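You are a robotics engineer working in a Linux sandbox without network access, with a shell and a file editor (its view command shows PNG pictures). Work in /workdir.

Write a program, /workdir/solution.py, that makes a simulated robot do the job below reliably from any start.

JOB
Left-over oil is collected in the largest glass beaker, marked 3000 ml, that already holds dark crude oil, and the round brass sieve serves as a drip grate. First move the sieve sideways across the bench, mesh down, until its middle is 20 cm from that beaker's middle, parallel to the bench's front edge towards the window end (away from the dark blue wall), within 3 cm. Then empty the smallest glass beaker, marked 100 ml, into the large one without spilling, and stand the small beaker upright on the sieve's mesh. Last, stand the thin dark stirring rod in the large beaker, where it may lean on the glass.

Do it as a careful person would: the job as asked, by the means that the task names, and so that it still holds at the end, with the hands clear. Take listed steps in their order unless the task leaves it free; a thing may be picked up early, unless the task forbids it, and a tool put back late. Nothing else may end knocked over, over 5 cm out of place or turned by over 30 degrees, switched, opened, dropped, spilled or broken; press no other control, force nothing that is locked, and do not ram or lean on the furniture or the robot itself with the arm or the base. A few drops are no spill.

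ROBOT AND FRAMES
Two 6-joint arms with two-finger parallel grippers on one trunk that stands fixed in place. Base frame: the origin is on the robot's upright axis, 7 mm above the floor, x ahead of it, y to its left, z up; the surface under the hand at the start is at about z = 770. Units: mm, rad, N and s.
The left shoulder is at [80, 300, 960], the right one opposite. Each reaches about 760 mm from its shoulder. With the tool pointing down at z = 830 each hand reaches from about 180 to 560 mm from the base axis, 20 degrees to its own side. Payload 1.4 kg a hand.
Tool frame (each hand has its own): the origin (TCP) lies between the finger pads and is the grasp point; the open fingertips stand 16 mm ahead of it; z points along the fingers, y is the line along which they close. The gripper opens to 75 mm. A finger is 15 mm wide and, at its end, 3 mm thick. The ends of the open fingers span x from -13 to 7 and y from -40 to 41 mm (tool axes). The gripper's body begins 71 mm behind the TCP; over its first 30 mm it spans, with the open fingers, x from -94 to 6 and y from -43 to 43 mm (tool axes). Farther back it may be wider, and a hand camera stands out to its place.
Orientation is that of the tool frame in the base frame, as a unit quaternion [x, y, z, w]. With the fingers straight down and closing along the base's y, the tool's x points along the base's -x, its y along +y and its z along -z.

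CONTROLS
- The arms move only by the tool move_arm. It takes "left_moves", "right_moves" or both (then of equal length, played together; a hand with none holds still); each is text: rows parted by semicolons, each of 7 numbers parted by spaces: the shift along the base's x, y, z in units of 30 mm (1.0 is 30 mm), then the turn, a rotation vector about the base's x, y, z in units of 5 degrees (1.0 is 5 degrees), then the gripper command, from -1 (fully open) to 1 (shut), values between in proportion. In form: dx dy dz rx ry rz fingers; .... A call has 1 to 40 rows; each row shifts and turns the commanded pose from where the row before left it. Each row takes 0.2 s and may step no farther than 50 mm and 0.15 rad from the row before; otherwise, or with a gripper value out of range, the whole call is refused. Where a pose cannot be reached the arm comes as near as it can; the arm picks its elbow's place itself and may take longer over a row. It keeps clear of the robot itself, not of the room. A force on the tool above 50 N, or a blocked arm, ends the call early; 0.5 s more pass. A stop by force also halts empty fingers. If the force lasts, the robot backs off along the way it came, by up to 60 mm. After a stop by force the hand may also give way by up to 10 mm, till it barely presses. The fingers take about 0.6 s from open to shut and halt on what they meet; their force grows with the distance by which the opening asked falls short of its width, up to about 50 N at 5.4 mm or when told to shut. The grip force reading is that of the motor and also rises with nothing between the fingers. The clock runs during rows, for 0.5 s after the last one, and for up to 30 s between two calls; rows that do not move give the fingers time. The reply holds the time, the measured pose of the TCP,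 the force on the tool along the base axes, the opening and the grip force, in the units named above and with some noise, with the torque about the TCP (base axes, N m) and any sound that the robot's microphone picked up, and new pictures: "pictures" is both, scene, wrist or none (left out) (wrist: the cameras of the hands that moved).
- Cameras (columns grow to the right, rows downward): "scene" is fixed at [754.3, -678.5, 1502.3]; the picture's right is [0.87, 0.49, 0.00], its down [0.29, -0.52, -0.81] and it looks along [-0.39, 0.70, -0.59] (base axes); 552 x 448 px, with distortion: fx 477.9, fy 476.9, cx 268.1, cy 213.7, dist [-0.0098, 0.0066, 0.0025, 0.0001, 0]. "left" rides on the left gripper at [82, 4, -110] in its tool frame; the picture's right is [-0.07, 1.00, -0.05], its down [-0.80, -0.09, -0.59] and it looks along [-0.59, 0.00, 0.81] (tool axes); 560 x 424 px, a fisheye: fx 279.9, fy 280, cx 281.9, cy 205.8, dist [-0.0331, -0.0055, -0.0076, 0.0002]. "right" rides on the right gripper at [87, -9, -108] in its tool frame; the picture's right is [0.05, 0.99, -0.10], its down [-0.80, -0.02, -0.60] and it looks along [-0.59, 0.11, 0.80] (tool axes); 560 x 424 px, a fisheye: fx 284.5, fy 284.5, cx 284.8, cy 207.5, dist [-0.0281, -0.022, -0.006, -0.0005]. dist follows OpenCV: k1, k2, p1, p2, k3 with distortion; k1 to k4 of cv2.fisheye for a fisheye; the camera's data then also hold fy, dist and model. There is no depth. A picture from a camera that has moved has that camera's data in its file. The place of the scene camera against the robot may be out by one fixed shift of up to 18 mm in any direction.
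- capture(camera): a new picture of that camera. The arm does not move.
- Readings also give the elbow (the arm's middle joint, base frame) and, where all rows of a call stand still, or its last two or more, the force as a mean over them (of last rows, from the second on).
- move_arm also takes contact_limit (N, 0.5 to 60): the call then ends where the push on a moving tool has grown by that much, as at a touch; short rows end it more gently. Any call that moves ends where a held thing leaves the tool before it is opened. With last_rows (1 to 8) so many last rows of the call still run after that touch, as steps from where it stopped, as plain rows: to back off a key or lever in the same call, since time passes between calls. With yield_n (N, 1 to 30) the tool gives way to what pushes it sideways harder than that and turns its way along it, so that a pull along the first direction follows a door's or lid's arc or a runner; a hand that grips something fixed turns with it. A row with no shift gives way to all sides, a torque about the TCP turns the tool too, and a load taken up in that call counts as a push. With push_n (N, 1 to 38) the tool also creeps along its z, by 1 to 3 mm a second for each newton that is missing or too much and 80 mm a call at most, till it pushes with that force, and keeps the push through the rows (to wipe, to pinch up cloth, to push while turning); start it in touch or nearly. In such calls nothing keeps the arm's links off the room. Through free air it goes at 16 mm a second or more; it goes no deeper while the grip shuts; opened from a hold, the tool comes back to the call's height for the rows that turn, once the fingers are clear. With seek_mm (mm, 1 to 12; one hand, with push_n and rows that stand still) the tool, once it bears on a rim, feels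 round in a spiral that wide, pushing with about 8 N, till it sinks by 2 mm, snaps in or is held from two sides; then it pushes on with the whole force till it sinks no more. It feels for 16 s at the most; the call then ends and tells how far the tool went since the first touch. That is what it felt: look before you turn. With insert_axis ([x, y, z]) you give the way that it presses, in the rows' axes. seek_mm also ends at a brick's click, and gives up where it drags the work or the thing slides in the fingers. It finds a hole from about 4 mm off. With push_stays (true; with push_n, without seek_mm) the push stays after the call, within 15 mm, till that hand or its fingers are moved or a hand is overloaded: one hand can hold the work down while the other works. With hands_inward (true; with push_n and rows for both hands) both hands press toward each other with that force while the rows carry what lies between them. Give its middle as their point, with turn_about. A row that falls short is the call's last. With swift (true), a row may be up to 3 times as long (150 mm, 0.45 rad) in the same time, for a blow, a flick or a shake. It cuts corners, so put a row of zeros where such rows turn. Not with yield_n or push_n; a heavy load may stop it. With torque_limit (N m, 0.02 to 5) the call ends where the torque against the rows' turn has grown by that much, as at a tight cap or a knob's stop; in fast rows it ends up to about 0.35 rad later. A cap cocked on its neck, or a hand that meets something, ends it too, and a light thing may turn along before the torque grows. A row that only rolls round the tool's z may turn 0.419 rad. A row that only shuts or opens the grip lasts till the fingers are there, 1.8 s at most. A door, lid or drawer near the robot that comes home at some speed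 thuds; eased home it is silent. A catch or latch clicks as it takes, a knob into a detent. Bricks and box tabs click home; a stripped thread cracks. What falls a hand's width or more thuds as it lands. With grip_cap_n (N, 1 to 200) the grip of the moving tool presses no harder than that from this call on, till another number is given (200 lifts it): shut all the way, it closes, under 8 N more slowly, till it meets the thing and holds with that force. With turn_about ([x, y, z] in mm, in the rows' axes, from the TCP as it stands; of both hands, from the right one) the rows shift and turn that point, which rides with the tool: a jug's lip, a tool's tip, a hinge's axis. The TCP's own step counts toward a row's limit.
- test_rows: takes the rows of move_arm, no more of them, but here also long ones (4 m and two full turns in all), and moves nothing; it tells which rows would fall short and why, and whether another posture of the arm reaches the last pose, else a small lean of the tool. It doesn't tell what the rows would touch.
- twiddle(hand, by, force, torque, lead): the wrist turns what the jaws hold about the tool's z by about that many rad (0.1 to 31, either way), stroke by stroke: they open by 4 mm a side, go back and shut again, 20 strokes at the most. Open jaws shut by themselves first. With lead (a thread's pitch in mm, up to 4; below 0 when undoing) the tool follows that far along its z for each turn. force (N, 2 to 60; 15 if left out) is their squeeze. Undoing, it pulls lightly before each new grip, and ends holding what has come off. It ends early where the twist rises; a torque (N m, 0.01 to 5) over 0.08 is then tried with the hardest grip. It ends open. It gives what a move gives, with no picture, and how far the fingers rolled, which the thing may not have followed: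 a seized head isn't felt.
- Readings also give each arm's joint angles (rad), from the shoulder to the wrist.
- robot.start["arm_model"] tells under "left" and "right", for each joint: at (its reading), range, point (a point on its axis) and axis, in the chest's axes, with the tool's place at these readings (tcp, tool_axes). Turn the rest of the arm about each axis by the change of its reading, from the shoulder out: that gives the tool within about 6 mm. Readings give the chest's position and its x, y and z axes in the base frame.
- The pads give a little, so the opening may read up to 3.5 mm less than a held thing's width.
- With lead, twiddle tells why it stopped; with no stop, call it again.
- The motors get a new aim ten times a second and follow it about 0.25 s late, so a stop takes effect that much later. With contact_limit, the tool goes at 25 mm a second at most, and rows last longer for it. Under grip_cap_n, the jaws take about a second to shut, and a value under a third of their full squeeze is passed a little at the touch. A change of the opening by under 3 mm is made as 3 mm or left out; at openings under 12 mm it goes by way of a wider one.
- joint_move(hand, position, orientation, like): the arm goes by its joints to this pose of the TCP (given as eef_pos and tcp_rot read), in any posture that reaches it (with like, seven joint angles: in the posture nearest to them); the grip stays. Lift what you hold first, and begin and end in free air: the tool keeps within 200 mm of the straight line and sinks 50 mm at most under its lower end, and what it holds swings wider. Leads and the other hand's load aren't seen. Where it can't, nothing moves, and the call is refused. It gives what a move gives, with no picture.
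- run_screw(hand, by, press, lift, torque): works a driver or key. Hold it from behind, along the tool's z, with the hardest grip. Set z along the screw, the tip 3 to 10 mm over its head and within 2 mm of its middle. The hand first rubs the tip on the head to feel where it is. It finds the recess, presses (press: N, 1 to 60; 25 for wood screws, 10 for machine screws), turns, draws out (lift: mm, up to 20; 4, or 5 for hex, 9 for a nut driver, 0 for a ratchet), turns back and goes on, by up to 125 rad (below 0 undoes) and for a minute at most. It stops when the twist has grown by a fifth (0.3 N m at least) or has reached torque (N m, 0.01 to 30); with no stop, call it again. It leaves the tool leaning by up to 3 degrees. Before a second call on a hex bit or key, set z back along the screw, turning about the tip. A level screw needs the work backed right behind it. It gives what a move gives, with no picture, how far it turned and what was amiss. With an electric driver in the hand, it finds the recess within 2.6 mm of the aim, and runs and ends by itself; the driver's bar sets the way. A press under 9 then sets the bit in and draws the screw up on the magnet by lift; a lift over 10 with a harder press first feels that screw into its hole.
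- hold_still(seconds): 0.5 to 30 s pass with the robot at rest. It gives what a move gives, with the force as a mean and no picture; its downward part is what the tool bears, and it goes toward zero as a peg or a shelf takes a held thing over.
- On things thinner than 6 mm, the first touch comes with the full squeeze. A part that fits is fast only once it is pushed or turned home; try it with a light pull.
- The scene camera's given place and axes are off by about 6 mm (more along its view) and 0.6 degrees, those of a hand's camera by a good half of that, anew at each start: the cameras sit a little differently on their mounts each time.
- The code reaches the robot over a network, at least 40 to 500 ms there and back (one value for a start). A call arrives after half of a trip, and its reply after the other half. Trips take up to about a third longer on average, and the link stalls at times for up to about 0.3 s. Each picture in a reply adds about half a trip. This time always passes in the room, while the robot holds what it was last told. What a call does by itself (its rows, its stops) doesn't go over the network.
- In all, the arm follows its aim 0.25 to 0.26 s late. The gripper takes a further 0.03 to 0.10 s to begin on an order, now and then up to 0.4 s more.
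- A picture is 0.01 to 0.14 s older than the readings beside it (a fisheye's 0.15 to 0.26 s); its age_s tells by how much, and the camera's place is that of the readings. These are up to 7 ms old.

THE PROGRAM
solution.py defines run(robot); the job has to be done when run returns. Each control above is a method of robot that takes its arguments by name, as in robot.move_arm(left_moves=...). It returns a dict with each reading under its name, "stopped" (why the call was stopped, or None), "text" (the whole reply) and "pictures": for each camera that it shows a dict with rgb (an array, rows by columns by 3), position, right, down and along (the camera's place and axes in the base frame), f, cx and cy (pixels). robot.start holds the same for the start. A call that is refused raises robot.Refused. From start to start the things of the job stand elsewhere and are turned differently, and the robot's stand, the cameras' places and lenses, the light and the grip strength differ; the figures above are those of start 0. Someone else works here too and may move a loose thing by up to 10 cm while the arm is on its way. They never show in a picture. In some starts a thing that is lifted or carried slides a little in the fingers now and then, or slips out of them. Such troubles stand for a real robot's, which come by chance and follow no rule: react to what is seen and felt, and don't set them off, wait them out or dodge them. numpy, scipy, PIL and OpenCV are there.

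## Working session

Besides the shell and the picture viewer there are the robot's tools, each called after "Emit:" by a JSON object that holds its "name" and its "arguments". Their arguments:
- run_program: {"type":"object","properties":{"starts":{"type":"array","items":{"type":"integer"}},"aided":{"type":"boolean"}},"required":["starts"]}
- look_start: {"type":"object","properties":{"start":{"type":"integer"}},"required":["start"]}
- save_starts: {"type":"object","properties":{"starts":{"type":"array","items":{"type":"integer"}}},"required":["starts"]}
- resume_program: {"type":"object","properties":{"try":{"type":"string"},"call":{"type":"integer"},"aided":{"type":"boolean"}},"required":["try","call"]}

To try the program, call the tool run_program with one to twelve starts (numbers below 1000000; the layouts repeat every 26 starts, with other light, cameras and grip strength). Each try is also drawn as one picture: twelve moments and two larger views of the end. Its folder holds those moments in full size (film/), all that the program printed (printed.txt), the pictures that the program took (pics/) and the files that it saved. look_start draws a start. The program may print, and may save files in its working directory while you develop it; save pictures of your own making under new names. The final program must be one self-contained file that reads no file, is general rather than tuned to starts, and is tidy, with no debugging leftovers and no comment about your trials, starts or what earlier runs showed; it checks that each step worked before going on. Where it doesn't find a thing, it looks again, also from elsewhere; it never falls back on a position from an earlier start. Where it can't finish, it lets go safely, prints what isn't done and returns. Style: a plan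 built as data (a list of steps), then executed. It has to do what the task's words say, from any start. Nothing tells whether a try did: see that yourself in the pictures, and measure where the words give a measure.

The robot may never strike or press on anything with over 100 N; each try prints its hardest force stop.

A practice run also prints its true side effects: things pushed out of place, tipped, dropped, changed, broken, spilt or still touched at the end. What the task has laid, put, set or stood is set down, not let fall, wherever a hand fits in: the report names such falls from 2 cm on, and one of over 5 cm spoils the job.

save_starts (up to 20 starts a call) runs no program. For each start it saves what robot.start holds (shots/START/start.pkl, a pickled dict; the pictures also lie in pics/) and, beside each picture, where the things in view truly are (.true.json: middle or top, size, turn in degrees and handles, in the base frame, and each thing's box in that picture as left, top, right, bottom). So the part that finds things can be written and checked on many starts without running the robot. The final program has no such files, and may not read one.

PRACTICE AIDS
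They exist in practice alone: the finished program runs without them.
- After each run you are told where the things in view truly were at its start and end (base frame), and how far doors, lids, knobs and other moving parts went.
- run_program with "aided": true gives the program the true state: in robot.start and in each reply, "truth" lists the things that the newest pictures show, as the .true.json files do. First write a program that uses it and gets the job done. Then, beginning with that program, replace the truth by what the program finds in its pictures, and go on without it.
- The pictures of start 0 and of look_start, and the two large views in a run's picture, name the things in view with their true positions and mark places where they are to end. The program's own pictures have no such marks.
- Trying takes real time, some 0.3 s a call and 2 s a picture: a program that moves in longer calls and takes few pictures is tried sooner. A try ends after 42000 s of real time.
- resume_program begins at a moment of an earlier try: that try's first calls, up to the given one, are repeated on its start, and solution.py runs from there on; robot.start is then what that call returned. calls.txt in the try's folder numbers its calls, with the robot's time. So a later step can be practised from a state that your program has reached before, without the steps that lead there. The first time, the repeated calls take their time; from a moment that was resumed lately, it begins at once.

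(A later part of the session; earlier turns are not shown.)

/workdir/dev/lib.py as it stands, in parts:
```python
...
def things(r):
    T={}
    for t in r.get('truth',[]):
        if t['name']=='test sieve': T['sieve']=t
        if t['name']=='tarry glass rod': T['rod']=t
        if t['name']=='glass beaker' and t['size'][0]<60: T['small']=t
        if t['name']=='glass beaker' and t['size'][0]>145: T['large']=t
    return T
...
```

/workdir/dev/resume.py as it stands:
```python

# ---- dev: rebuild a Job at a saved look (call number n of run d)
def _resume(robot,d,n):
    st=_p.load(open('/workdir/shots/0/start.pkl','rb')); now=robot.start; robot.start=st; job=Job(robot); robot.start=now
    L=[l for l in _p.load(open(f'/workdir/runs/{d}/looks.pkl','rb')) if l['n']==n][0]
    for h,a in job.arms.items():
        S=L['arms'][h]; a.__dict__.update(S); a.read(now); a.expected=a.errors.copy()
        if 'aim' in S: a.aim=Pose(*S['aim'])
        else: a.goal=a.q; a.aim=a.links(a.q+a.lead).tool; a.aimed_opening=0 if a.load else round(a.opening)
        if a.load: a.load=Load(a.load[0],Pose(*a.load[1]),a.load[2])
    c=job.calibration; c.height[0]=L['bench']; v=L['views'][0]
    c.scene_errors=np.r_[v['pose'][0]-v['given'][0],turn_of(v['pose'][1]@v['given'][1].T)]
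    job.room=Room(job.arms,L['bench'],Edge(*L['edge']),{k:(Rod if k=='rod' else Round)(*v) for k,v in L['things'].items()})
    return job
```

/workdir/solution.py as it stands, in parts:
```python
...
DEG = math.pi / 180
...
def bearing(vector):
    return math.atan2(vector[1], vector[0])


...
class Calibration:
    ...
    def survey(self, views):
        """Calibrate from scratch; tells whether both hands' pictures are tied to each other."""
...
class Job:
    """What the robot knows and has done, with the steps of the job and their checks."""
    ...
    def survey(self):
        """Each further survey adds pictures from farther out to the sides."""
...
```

```bash
cd /workdir && awk -F/ '$1==23 || $1>=28 && $1<=56 || $1>=121 && $1<=158 || $1>=162 && $1<=176 || $1>=267 && $1<=287' runs/016_start114/trace.txt | grep -v ' play ' | cut -c1-125
```

```text
23/25 calib True 788.8 [787.0, 832.0]
23/25 ROOM si 0.70 [ 1 -1] la 0.71 [0 0] sm 0.76 [-0 -1] ro 0.73 [ 0 -1] edge 38.0 over 31 L 199
28/61 LOOK sieve True si 0.51 [ 3 -1] la 0.75 [-0 -0] sm 0.72 [-0 -1] ro 0.73 [ 0 -1]
29/66 . l 10 [468.2 273.3 879.5] e [-1.4 0. 2. ] w 34.0 F [ 0 -1 2]
33/67 LOOK sieve False si 0.61 [ 0 -1] la 0.75 [ 0 -1] sm 0.70 [-0 -1] ro 0.73 [-0 -2]
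34/70 . l 4 [467.5 273.1 878.4] e [0.5 0. 0.9] w 34.0 F [4 0 0]
35/74 . l 12 [492.2 273.5 823. ] e [ 0.4 -0.8 0.3] w 34.0 F [-4 -1 2]
36/75 . l 3 [494.6 273.6 823.7] e [ 2.8 -0.7 1. ] w 6.5 F [-1 0 2]
37/77 . l 6 [481.6 275.6 826. ] e [-10.3 1.3 -12.6] w 6.5 F [ 1 -1 -6] T [ 2. -70. 11.] 1
37/77 TOOK sieve left pitch 60 hold [ 0. 69.9 29.2] w 6.5
41/78 LOOK large False la 0.73 [ 1 -1] sm 0.81 [ 0 -2] ro 0.73 [ 2 -1] INHAND sieve [ 3. -0. -4.] tilt 1 vs 3
42/86 . l 27 [581. 376.9 839.6] e [ 0. -6.2 8.5] w 2.7 F [-8 -4 4] T [ 1. -70. 29.] 0
43/87 . l 1 [587.1 381.2 839.2] e [ 6.1 -1.9 8.1] w 2.7 F [-1 0 5] T [ 1. -71. 28.] 0
44/88 . l 1 [588.6 382. 838.4] e [ 7.6 -1.1 7.3] w 2.7 F [-10 -2 6] T [ 1. -71. 28.] 0
45/89 . l 1 [588.7 382.4 838.7] e [ 7.7 -0.7 7.6] w 2.7 F [ 3 -1 5] T [ 1. -72. 28.] 0
46/90 . l 1 [588.8 382.3 838.7] e [ 7.9 -0.8 10.6] w 2.7 F [-4 -2 5] T [ 1. -71. 28.] 0
47/90 . l 1 [588.9 382.4 838.8] e [ 8.1 -0.7 13.8] w 2.7 F [-4 -2 6] T [ 1. -71. 28.] 0
48/91 . l 1 [589. 382.4 838.6] e [ 8.2 -0.7 16.6] w 2.7 F [-4 -3 7] T [ 1. -71. 28.] 0
49/92 . l 1 [589.2 380.9 840. ] e [ 0.4 -1.3 1.4] w 2.7 F [-2 -1 2] T [ 2. -70. 30.] 0
49/92 touch [610.6 312. 18. ]
50/93 . l 3 [588.8 381.2 839.9] e [-0. -1. 1.3] w 33.7 F [-2 -1 0]
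51/96 . l 14 [543.5 368.6 891.6] e [-2.1 0.4 -2.9] w 33.7 F [5 1 0]
52/101 . l 19 [ 271.5 400.4 1158. ] e [-4.8 -0.1 -2.9] w 0.0 F [ 2 -2 4]
56/102 LOOK sieve True si 0.60 [ 1 -1] la 0.80 [ 0 -0] sm 0.70 [-0 -1] ro 0.74 [ 0 -2]
121/204 . r 4 [573.6 -82.8 855.6] e [ 3.7 1.2 -0.6] w 27.9 F [12 4 2]
122/206 . r 10 [572. -83.4 813.7] e [1.7 0.5 0.3] w 27.9 F [3 1 0]
123/207 . r 1 [570.6 -83.9 806.3] e [ 0.3 0. -4.1] w 27.9 F [8 3 1]
124/208 . r 1 [569.6 -83.7 800.9] e [-0.6 0.2 -6.4] w 27.9 F [10 4 0]
125/208 . r 1 [568.1 -84.1 798.7] e [-2.1 -0.2 -5.6] w 27.9 F [-12 -6 0]
126/209 . r 1 [569. -83.9 799.4] e [-1.2 0.1 -1.9] w 27.9 F [-5 -4 1]
127/210 . r 1 [570.6 -82.7 798.9] e [0.5 1.3 0.6] w 27.9 F [8 2 0]
128/211 . r 1 [569.4 -83.4 794.4] e [-0.7 0.6 -0.8] w 27.9 F [ 1 -1 2]
129/212 . r 1 [570.2 -83. 793.1] e [0.1 1. 0.9] w 27.9 F [-6 -3 3]
130/212 . r 1 [570.9 -82.9 791. ] e [0.9 1.1 1.8] w 27.9 F [0 0 2]
131/213 . r 1 [571. -82.6 788.5] e [1. 1.4 2.3] w 27.9 F [4 2 1]
132/214 . r 1 [571.2 -83.2 785.4] e [1.3 0.8 2.2] w 27.9 F [6 3 1]
133/215 . r 1 [570.8 -82.7 782.9] e [0.9 1.3 2.8] w 27.9 F [6 2 2]
134/216 . r 1 [570.8 -83. 782.4] e [0.9 1.1 5.3] w 27.9 F [4 2 3]
135/216 . r 1 [570.8 -83.1 782.2] e [1. 1. 8.1] w 27.9 F [2 1 4]
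136/217 . r 1 [570.9 -83.1 781.4] e [ 1.1 1. 10.3] w 27.9 F [5 2 5]
137/218 . r 1 [570.6 -82.6 781.1] e [ 0.8 1.5 13.1] w 27.9 F [2 1 5]
138/219 . r 1 [570.4 -82.7 782.2] e [ 0.1 -0.5 4.1] w 27.9 F [2 1 2]
138/219 touch [571.5 -82.5 -8.1]
139/221 . r 3 [569.6 -83.1 779.1] e [-0.7 -0.9 1. ] w 4.8 F [3 1 2]
140/224 . r 12 [566.9 -86.1 829.2] e [-3.2 -2.1 -7. ] w 4.8 F [ 1 0 -1] T [-83. -1. 18.] 89
140/224 TOOK rod right pitch -20 hold [-12.2 0. 15.5] w 4.8
141/232 . r 29 [651.8 78.5 903.5] e [0.7 1.2 7. ] w 4.8 F [-6 -2 2] T [-83. 1. 18.] 90
145/233 LOOK small False si 0.66 [0 0] la 0.55 [-0 -1] sm 0.70 [-1 -1] INHAND rod [ -8. -19. 11.] tilt 90 vs 90
146/239 . r 4 [649.7 78.4 895. ] e [ 0.5 1.4 -0.5] w 4.8 F [13 7 -2] T [-83. -4. 18.] 90
147/242 . r 13 [649.8 77.4 864.8] e [0.5 0.4 6.8] w 4.8 F [-4 -1 2] T [-83. -1. 19.] 90
148/246 . r 16 [643.2 71.7 812.8] e [-3.4 1.1 -7.6] w 4.8 F [ 7 4 -2] T [-83. -2. 19.] 89
149/251 . r 26 [650.6 58.1 817.4] e [-1. -0. -3.2] w 4.8 F [ 6 2 -3] T [-86. -3. 19.] 89
150/257 . r 26 [672.2 65. 827.2] e [ 0.9 -0.7 6.7] w 4.8 F [-7 -4 2] T [-86. -2. 20.] 90
151/260 . r 13 [669.6 64.5 847. ] e [ -1.7 -1.2 -11. ] w 4.8 F [ 4 3 -2] T [-85. -2. 21.] 89
152/263 . r 13 [670.8 66.3 892.7] e [-0.4 0.6 -2.8] w 4.8 F [-1 -1 -3] T [-85. -3. 20.] 89
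156/264 LOOK small True si 0.66 [0 0] la 0.66 [-1 -1] sm 0.74 [-1 0] INHAND rod [-15. -15. 9.] tilt 89 vs 90
157/274 . r 35 [568.5 -84.1 835.8] e [-1.4 -0.2 0. ] w 4.8 F [-3 -1 -1] T [-82. 0. 21.] 86
162/279 . r 7 [574.2 -83. 818.1] e [4.1 1. 4.7] w 4.8 F [1 1 1] T [-82. -1. 20.] 87
163/280 . r 1 [565.3 -85.1 802.9] e [ -4.8 -1.1 -10.5] w 4.4 F [11 4 0] T [-81. -2. 21.] 85
164/281 . r 1 [567.1 -85.8 804.9] e [-3. -1.8 -8.5] w 4.4 F [-2 0 0] T [-82. -0. 21.] 86
165/282 . r 1 [570.5 -82.7 816.3] e [0.4 1.3 2.9] w 4.4 F [12 5 -1] T [-81. -2. 21.] 87
166/282 . r 1 [569.7 -84.3 807.1] e [-0.4 -0.3 -3.3] w 4.4 F [7 3 2] T [-82. -1. 21.] 86
167/283 . r 1 [569.8 -83.7 803.6] e [-0.2 0.3 -3.8] w 4.4 F [5 2 1] T [-81. -1. 21.] 87
168/284 . r 1 [568.9 -83.3 800.2] e [-1.1 0.7 -4.2] w 4.4 F [-4 -1 0] T [-82. -2. 20.] 86
169/285 . r 1 [570.5 -83.6 799.2] e [ 0.5 0.4 -2.2] w 4.4 F [4 2 1] T [-81. -1. 20.] 87
170/285 . r 1 [569. -84.3 795. ] e [-0.9 -0.3 -3.4] w 4.4 F [3 2 0] T [-82. -1. 21.] 87
171/286 . r 1 [570. -83.9 795.3] e [ 0.1 0.1 -0.1] w 4.4 F [0 0 1] T [-82. -1. 21.] 87
172/287 . r 1 [570.5 -83.7 793.9] e [0.6 0.3 1.5] w 4.4 F [4 1 0] T [-82. -1. 20.] 87
173/288 . r 1 [570.7 -83.7 792.5] e [0.8 0.3 3.2] w 4.4 F [0 0 1] T [-82. -1. 20.] 87
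174/289 . r 1 [568.8 -83.4 792.6] e [-1.8 0.8 0.2] w 4.4 F [-8 -4 0] T [-82. -2. 21.] 87
174/289 touch [558.3 -92.7 -9.7]
175/290 . r 3 [571.9 -81.6 796.7] e [1.3 2.6 4.3] w 27.5 F [3 0 0]
176/293 . r 11 [569.9 -81.1 843.1] e [-1.9 0.5 -3.6] w 27.5 F [-1 -1 -2]
267/486 . l 1 [561.7 -96.3 806.4] e [-0.3 -1.7 2.1] w 27.9 F [-5 7 2]
268/486 . l 1 [562.1 -95.9 806.3] e [ 0.1 -1.3 2. ] w 27.9 F [-2 3 2]
269/487 . l 1 [560.3 -93.4 798.7] e [-1.7 1.2 -5.6] w 27.9 F [ 2 -3 1]
270/489 . l 3 [561. -94.4 798.4] e [-1. 0.2 -5.9] w 5.4 F [ 0 -1 0]
271/491 . l 8 [560. -93.8 826.3] e [-1.9 0.7 -8. ] w 5.4 F [ 1 0 -3] T [84. -1. 34.] 90
271/491 TOOK rod left pitch 22 hold [ -4.6 0. 186.9] w 5.4
272/498 . l 28 [ 510.9 -45.4 1158.3] e [-2.1 -2.9 -0.2] w 5.8 F [ 7 -9 7] T [17. -5. 97.] 55
273/504 . l 28 [ 645. 169.6 1198.2] e [ 0.8 1.4 -1.7] w 5.8 F [ 5 -2 1] T [22. -4. 95.] 76
277/505 LOOK large False si 0.49 [-1 1] la 0.57 [-1 -1] sm 0.70 [-2 -0] INHAND rod [ 53. -15. 60.] tilt 76 vs 25
278/512 . l 20 [ 679.4 171.4 1222.9] e [-2.8 0.4 7.1] w 5.8 F [ 2 -1 2] T [22. -4. 94.] 62
279/519 . l 36 [ 745.9 177.3 1027.9] e [ 5. -1.2 28.1] w 5.8 F [0 0 3] T [ 4. -4. 97.] 60
280/520 . l 1 [ 745.1 177.2 1003.4] e [ 4.2 -1.3 3.6] w 5.8 F [ 3 -1 2] T [-45. -5. 89.] 88
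281/521 . l 1 [740.2 178.1 988.4] e [ -0.7 -0.4 -11.4] w 5.8 F [-5 1 1] T [-72. -5. 70.] 106
282/522 . l 1 [738.9 179.2 988.9] e [ -2. 0.7 -10.9] w 5.8 F [ 7 -2 2] T [-72. -5. 70.] 106
283/522 . l 1 [741. 178.8 988.8] e [ 0.1 0.3 -8. ] w 5.8 F [15 -3 4] T [-72. -4. 70.] 107
284/523 . l 1 [742. 178.1 987.9] e [ 1.1 -0.4 -5.8] w 5.8 F [ 9 -2 2] T [-73. -3. 70.] 108
285/524 . l 1 [741.8 178.3 987.3] e [ 0.9 -0.2 -3.4] w 5.8 F [ 9 -3 2] T [-74. -4. 70.] 108
286/525 . l 1 [741.3 176.1 987. ] e [-0.7 -1.6 -0.1] w 5.8 F [-13 2 -3] T [-74. -1. 69.] 108
286/525 touch [725.9 168.6 -0.1]
287/526 . l 3 [741.2 176.1 988.3] e [-0.8 -1.6 1.2] w 19.7 F [-7 1 -2]
287/526 SOUND heard thud, thud
```

```bash
cd /workdir
cat dev/exp.sh; cat > dev/x_survey.py <<'E'

def run(robot):
    import pickle
    log=[robot.start]
    class R:
        start=robot.start; Refused=robot.Refused
        def __getattr__(s,n):
            def f(**k):
                r=getattr(robot,n)(**k); log.append(r); return r
            return f
    j=Job(R()); j.attempts[0]=1
    try: j.survey(); print('edge',round(bearing(j.room.edge.inward)/DEG,1),round(j.room.edge.offset-j.room.things['rod'].near@j.room.edge.inward))
    except Trouble as t: print(t)
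    pickle.dump([dict(r,pictures=r.get('pictures') or {}) for r in log],open('log.pkl','wb'))
E
cat dev/parts/*.py dev/x_survey.py > solution.py
```

```text
#!/bin/sh
# exp.sh script.py : dev build whose _run is the script's
cd /workdir; cat dev/parts/*.py dev/wrap.py dev/resume.py dev/$1 > solution.py; python3 -m py_compile solution.py
```

Emit:
{"name": "run_program", "arguments": {"starts": [140,166,192,218,244,111,128,130], "aided": true}}

```text
start 140: the program ran to its end; ended at 34 s after 23 calls; force stops 0; side effects: none; picture: runs/017_start140/film.png
truly, at the start (base frame, mm): test sieve middle [539.0, 130.0, 810.0], turned -52.0 degrees; long bench filter stretch top [468.0, 337.0, 787.0], turned -52.0 degrees; glass beaker middle [775.0, -6.0, 823.0], turned 116.0 degrees; glass beaker middle [724.0, 158.0, 888.0], turned 8.0 degrees; tarry glass rod middle [636.0, -31.0, 791.0], turned -52.0 degrees; reagent bottle middle [267.0, 582.0, 878.0], turned -110.0 degrees; glass beaker middle [663.0, 602.0, 874.0], turned -82.0 degrees; middle filter stand middle [677.0, 612.0, 1113.0], turned -52.0 degrees; glass beaker middle [832.0, 411.0, 862.0], turned -82.0 degrees
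truly, at the end (base frame, mm): test sieve middle [539.0, 130.0, 810.0], turned -52.0 degrees; long bench filter stretch top [468.0, 337.0, 787.0], turned -52.0 degrees; glass beaker middle [775.0, -6.0, 823.0], turned 116.0 degrees; glass beaker middle [724.0, 158.0, 888.0], turned 8.0 degrees; tarry glass rod middle [636.0, -31.0, 791.0], turned -52.0 degrees; reagent bottle middle [267.0, 582.0, 878.0], turned -110.0 degrees; separating funnel stopcock middle [495.0, 744.0, 1067.0], turned to 0.0 degrees (shut 0.0, open 90.0); filter funnel middle [658.0, 600.0, 1118.0], turned -52.0 degrees
truly, parts that move: separating funnel stopcock turns from 0 (shut) to 90 (open) degrees: 0 at the start, 0 to 0 on the way, 0 at the end
edge -0.0 -397

start 166: the program ran to its end; ended at 37 s after 23 calls; force stops 0; side effects: none; picture: runs/017_start166/film.png
truly, at the start (base frame, mm): test sieve middle [539.0, 130.0, 810.0], turned -52.0 degrees; long bench filter stretch top [468.0, 337.0, 787.0], turned -52.0 degrees; glass beaker middle [775.0, -6.0, 823.0], turned 116.0 degrees; glass beaker middle [724.0, 158.0, 888.0], turned 8.0 degrees; tarry glass rod middle [636.0, -31.0, 791.0], turned -52.0 degrees; reagent bottle middle [267.0, 582.0, 878.0], turned -110.0 degrees; glass beaker middle [663.0, 602.0, 874.0], turned -82.0 degrees; middle filter stand middle [677.0, 612.0, 1113.0], turned -52.0 degrees
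truly, at the end (base frame, mm): test sieve middle [539.0, 130.0, 810.0], turned -52.0 degrees; long bench filter stretch top [468.0, 337.0, 787.0], turned -52.0 degrees; glass beaker middle [775.0, -6.0, 823.0], turned 116.0 degrees; glass beaker middle [724.0, 158.0, 888.0], turned 8.0 degrees; tarry glass rod middle [636.0, -31.0, 791.0], turned -52.0 degrees; reagent bottle middle [267.0, 582.0, 878.0], turned -110.0 degrees; separating funnel stopcock middle [495.0, 744.0, 1067.0], turned to 0.0 degrees (shut 0.0, open 90.0); filter funnel middle [658.0, 600.0, 1118.0], turned -52.0 degrees
truly, parts that move: separating funnel stopcock turns from 0 (shut) to 90 (open) degrees: 0 at the start, 0 to 0 on the way, 0 at the end
edge -0.0 -394

start 192: the program ran to its end; ended at 25 s after 23 calls; force stops 0; side effects: none; picture: runs/017_start192/film.png
truly, at the start (base frame, mm): test sieve middle [539.0, 130.0, 810.0], turned -52.0 degrees; long bench filter stretch top [468.0, 337.0, 787.0], turned -52.0 degrees; glass beaker middle [775.0, -6.0, 823.0], turned 116.0 degrees; glass beaker middle [724.0, 158.0, 888.0], turned 8.0 degrees; tarry glass rod middle [636.0, -31.0, 791.0], turned -52.0 degrees; reagent bottle middle [267.0, 582.0, 878.0], turned -110.0 degrees; glass beaker middle [663.0, 602.0, 874.0], turned -82.0 degrees; middle filter stand middle [677.0, 612.0, 1113.0], turned -52.0 degrees
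truly, at the end (base frame, mm): test sieve middle [539.0, 130.0, 810.0], turned -52.0 degrees; long bench filter stretch top [468.0, 337.0, 787.0], turned -52.0 degrees; glass beaker middle [775.0, -6.0, 823.0], turned 116.0 degrees; glass beaker middle [724.0, 158.0, 888.0], turned 8.0 degrees; tarry glass rod middle [636.0, -31.0, 791.0], turned -52.0 degrees; reagent bottle middle [267.0, 582.0, 878.0], turned -110.0 degrees; separating funnel stopcock middle [495.0, 744.0, 1067.0], turned to 0.0 degrees (shut 0.0, open 90.0); filter funnel middle [658.0, 600.0, 1118.0], turned -52.0 degrees
truly, parts that move: separating funnel stopcock turns from 0 (shut) to 90 (open) degrees: 0 at the start, 0 to 0 on the way, 0 at the end
edge 38.5 33

start 218: the program ran to its end; ended at 30 s after 23 calls; force stops 0; side effects: none; picture: runs/017_start218/film.png
truly, at the start (base frame, mm): test sieve middle [539.0, 130.0, 810.0], turned -52.0 degrees; long bench filter stretch top [468.0, 337.0, 787.0], turned -52.0 degrees; glass beaker middle [775.0, -6.0, 823.0], turned 116.0 degrees; glass beaker middle [724.0, 158.0, 888.0], turned 8.0 degrees; tarry glass rod middle [636.0, -31.0, 791.0], turned -52.0 degrees; reagent bottle middle [267.0, 582.0, 878.0], turned -110.0 degrees; glass beaker middle [663.0, 602.0, 874.0], turned -82.0 degrees; middle filter stand middle [677.0, 612.0, 1113.0], turned -52.0 degrees; glass beaker middle [832.0, 411.0, 862.0], turned -82.0 degrees
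truly, at the end (base frame, mm): test sieve middle [539.0, 130.0, 810.0], turned -52.0 degrees; long bench filter stretch top [468.0, 337.0, 787.0], turned -52.0 degrees; glass beaker middle [775.0, -6.0, 823.0], turned 116.0 degrees; glass beaker middle [724.0, 158.0, 888.0], turned 8.0 degrees; tarry glass rod middle [636.0, -31.0, 791.0], turned -52.0 degrees; reagent bottle middle [267.0, 582.0, 878.0], turned -110.0 degrees; separating funnel stopcock middle [495.0, 744.0, 1067.0], turned to 0.0 degrees (shut 0.0, open 90.0); filter funnel middle [658.0, 600.0, 1118.0], turned -52.0 degrees
truly, parts that move: separating funnel stopcock turns from 0 (shut) to 90 (open) degrees: 0 at the start, 0 to 0 on the way, 0 at the end
edge 38.0 31

start 244: the program ran to its end; ended at 26 s after 23 calls; force stops 0; side effects: none; picture: runs/017_start244/film.png
truly, at the start (base frame, mm): test sieve middle [539.0, 130.0, 810.0], turned -52.0 degrees; long bench filter stretch top [468.0, 337.0, 787.0], turned -52.0 degrees; glass beaker middle [775.0, -6.0, 823.0], turned 116.0 degrees; glass beaker middle [724.0, 158.0, 888.0], turned 8.0 degrees; tarry glass rod middle [636.0, -31.0, 791.0], turned -52.0 degrees; reagent bottle middle [267.0, 582.0, 878.0], turned -110.0 degrees; glass beaker middle [663.0, 602.0, 874.0], turned -82.0 degrees; middle filter stand middle [677.0, 612.0, 1113.0], turned -52.0 degrees; glass beaker middle [832.0, 411.0, 862.0], turned -82.0 degrees
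truly, at the end (base frame, mm): test sieve middle [539.0, 130.0, 810.0], turned -52.0 degrees; long bench filter stretch top [468.0, 337.0, 787.0], turned -52.0 degrees; glass beaker middle [775.0, -6.0, 823.0], turned 116.0 degrees; glass beaker middle [724.0, 158.0, 888.0], turned 8.0 degrees; tarry glass rod middle [636.0, -31.0, 791.0], turned -52.0 degrees; reagent bottle middle [267.0, 582.0, 878.0], turned -110.0 degrees; separating funnel stopcock middle [495.0, 744.0, 1067.0], turned to 0.0 degrees (shut 0.0, open 90.0); filter funnel middle [658.0, 600.0, 1118.0], turned -52.0 degrees
truly, parts that move: separating funnel stopcock turns from 0 (shut) to 90 (open) degrees: 0 at the start, 0 to 0 on the way, 0 at the end
edge 38.0 32

start 111: the program ran to its end; ended at 36 s after 23 calls; force stops 0; side effects: none; picture: runs/017_start111/film.png
truly, at the start (base frame, mm): test sieve middle [533.0, 88.0, 808.0], turned -83.0 degrees; long bench filter stretch top [581.0, 301.0, 786.0], turned -83.0 degrees; glass beaker middle [677.0, -141.0, 822.0], turned 112.0 degrees; glass beaker middle [705.0, 15.0, 887.0], turned -23.0 degrees; tarry glass rod middle [531.0, -100.0, 790.0], turned -83.0 degrees; foam tray middle [711.0, -356.0, 613.0], turned -77.0 degrees; big oil bottle middle [756.0, -481.0, 975.0], turned -81.0 degrees
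truly, at the end (base frame, mm): test sieve middle [533.0, 88.0, 808.0], turned -83.0 degrees; long bench filter stretch top [581.0, 301.0, 786.0], turned -83.0 degrees; glass beaker middle [677.0, -141.0, 822.0], turned 112.0 degrees; glass beaker middle [705.0, 15.0, 887.0], turned -23.0 degrees; tarry glass rod middle [531.0, -100.0, 790.0], turned -83.0 degrees
edge 6.0 21

start 128: the program ran to its end; ended at 26 s after 23 calls; force stops 0; side effects: none; picture: runs/017_start128/film.png
truly, at the start (base frame, mm): test sieve middle [571.0, -31.0, 808.0], turned -95.0 degrees; long bench filter stretch top [660.0, 166.0, 786.0], turned -95.0 degrees; glass beaker middle [667.0, -289.0, 821.0], turned -174.0 degrees; glass beaker middle [724.0, -136.0, 886.0], turned -35.0 degrees; tarry glass rod middle [532.0, -213.0, 789.0], turned -95.0 degrees; specimen jar middle [583.0, 512.0, 849.0], turned -136.0 degrees; foam tray middle [650.0, -492.0, 595.0], turned -89.0 degrees
truly, at the end (base frame, mm): test sieve middle [571.0, -31.0, 808.0], turned -95.0 degrees; long bench filter stretch top [660.0, 166.0, 786.0], turned -95.0 degrees; glass beaker middle [667.0, -289.0, 821.0], turned -174.0 degrees; glass beaker middle [724.0, -136.0, 886.0], turned -35.0 degrees; tarry glass rod middle [532.0, -213.0, 789.0], turned -95.0 degrees; specimen jar middle [583.0, 512.0, 849.0], turned -136.0 degrees
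edge -4.5 23

start 130: the program ran to its end; ended at 28 s after 23 calls; force stops 0; side effects: none; picture: runs/017_start130/film.png
truly, at the start (base frame, mm): test sieve middle [387.0, -76.0, 791.0], turned -96.0 degrees; long bench filter stretch top [481.0, 119.0, 770.0], turned -96.0 degrees; glass beaker middle [451.0, -320.0, 804.0], turned -180.0 degrees; glass beaker middle [537.0, -184.0, 869.0], turned -36.0 degrees; tarry glass rod middle [344.0, -257.0, 773.0], turned -96.0 degrees; chemical jar middle [386.0, -443.0, 830.0], turned 113.0 degrees; sample bottle middle [618.0, 463.0, 820.0], turned -167.0 degrees; glass beaker middle [814.0, 383.0, 877.0], turned -76.0 degrees; separating funnel stopcock middle [783.0, 386.0, 1046.0], turned to 0.0 degrees (shut 0.0, open 90.0); glass beaker middle [802.0, 170.0, 855.0], turned -126.0 degrees
truly, at the end (base frame, mm): test sieve middle [387.0, -76.0, 791.0], turned -96.0 degrees; long bench filter stretch top [481.0, 119.0, 770.0], turned -96.0 degrees; glass beaker middle [451.0, -320.0, 804.0], turned -180.0 degrees; glass beaker middle [537.0, -184.0, 869.0], turned -36.0 degrees; tarry glass rod middle [344.0, -257.0, 773.0], turned -96.0 degrees; chemical jar middle [386.0, -443.0, 830.0], turned 113.0 degrees
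truly, parts that move: separating funnel stopcock turns from 0 (shut) to 90 (open) degrees: 0 at the start, 0 to 0 on the way, 0 at the end
edge -6.5 30
```

```bash
cd /workdir && ls && ls dev dev/parts && wc -l dev/parts/*.py && cat dev/build.sh
```

```text
__pycache__
dev
pics
runs
shots
solution.py
start0
view
dev:
__pycache__
afterpour.py
armgeo.py
base.py
build.sh
calib_cache.py
exp.sh
fiterr.py
hooks.py
lib.py
looks.py
mont.py
parts
reg.py
resume.py
showrun.py
slides.py
summ.py
t1.py
t10.py
t1s.py
t2.py
t3.py
t4.py
t5.py
t6.py
t7.py
t8.py
t9.py
tab.py
test_find.py
test_job.py
test_plan.py
test_pour.py
test_relook.py
touches.py
truecam.py
wrap.py
x1.py
x_survey.py

dev/parts:
10_geometry.py
20_arm.py
30_views.py
40_finding.py
50_room.py
60_planning.py
70_body.py
80_job.py
  130 dev/parts/10_geometry.py
  166 dev/parts/20_arm.py
  287 dev/parts/30_views.py
  331 dev/parts/40_finding.py
  146 dev/parts/50_room.py
  280 dev/parts/60_planning.py
  104 dev/parts/70_body.py
  302 dev/parts/80_job.py
 1746 total
#!/bin/sh
# build.sh [final]
cd /workdir; cat dev/parts/*.py > solution.py
[ "$1" = final ] || cat dev/wrap.py >> solution.py
python3 -m py_compile solution.py && wc -l solution.py
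```

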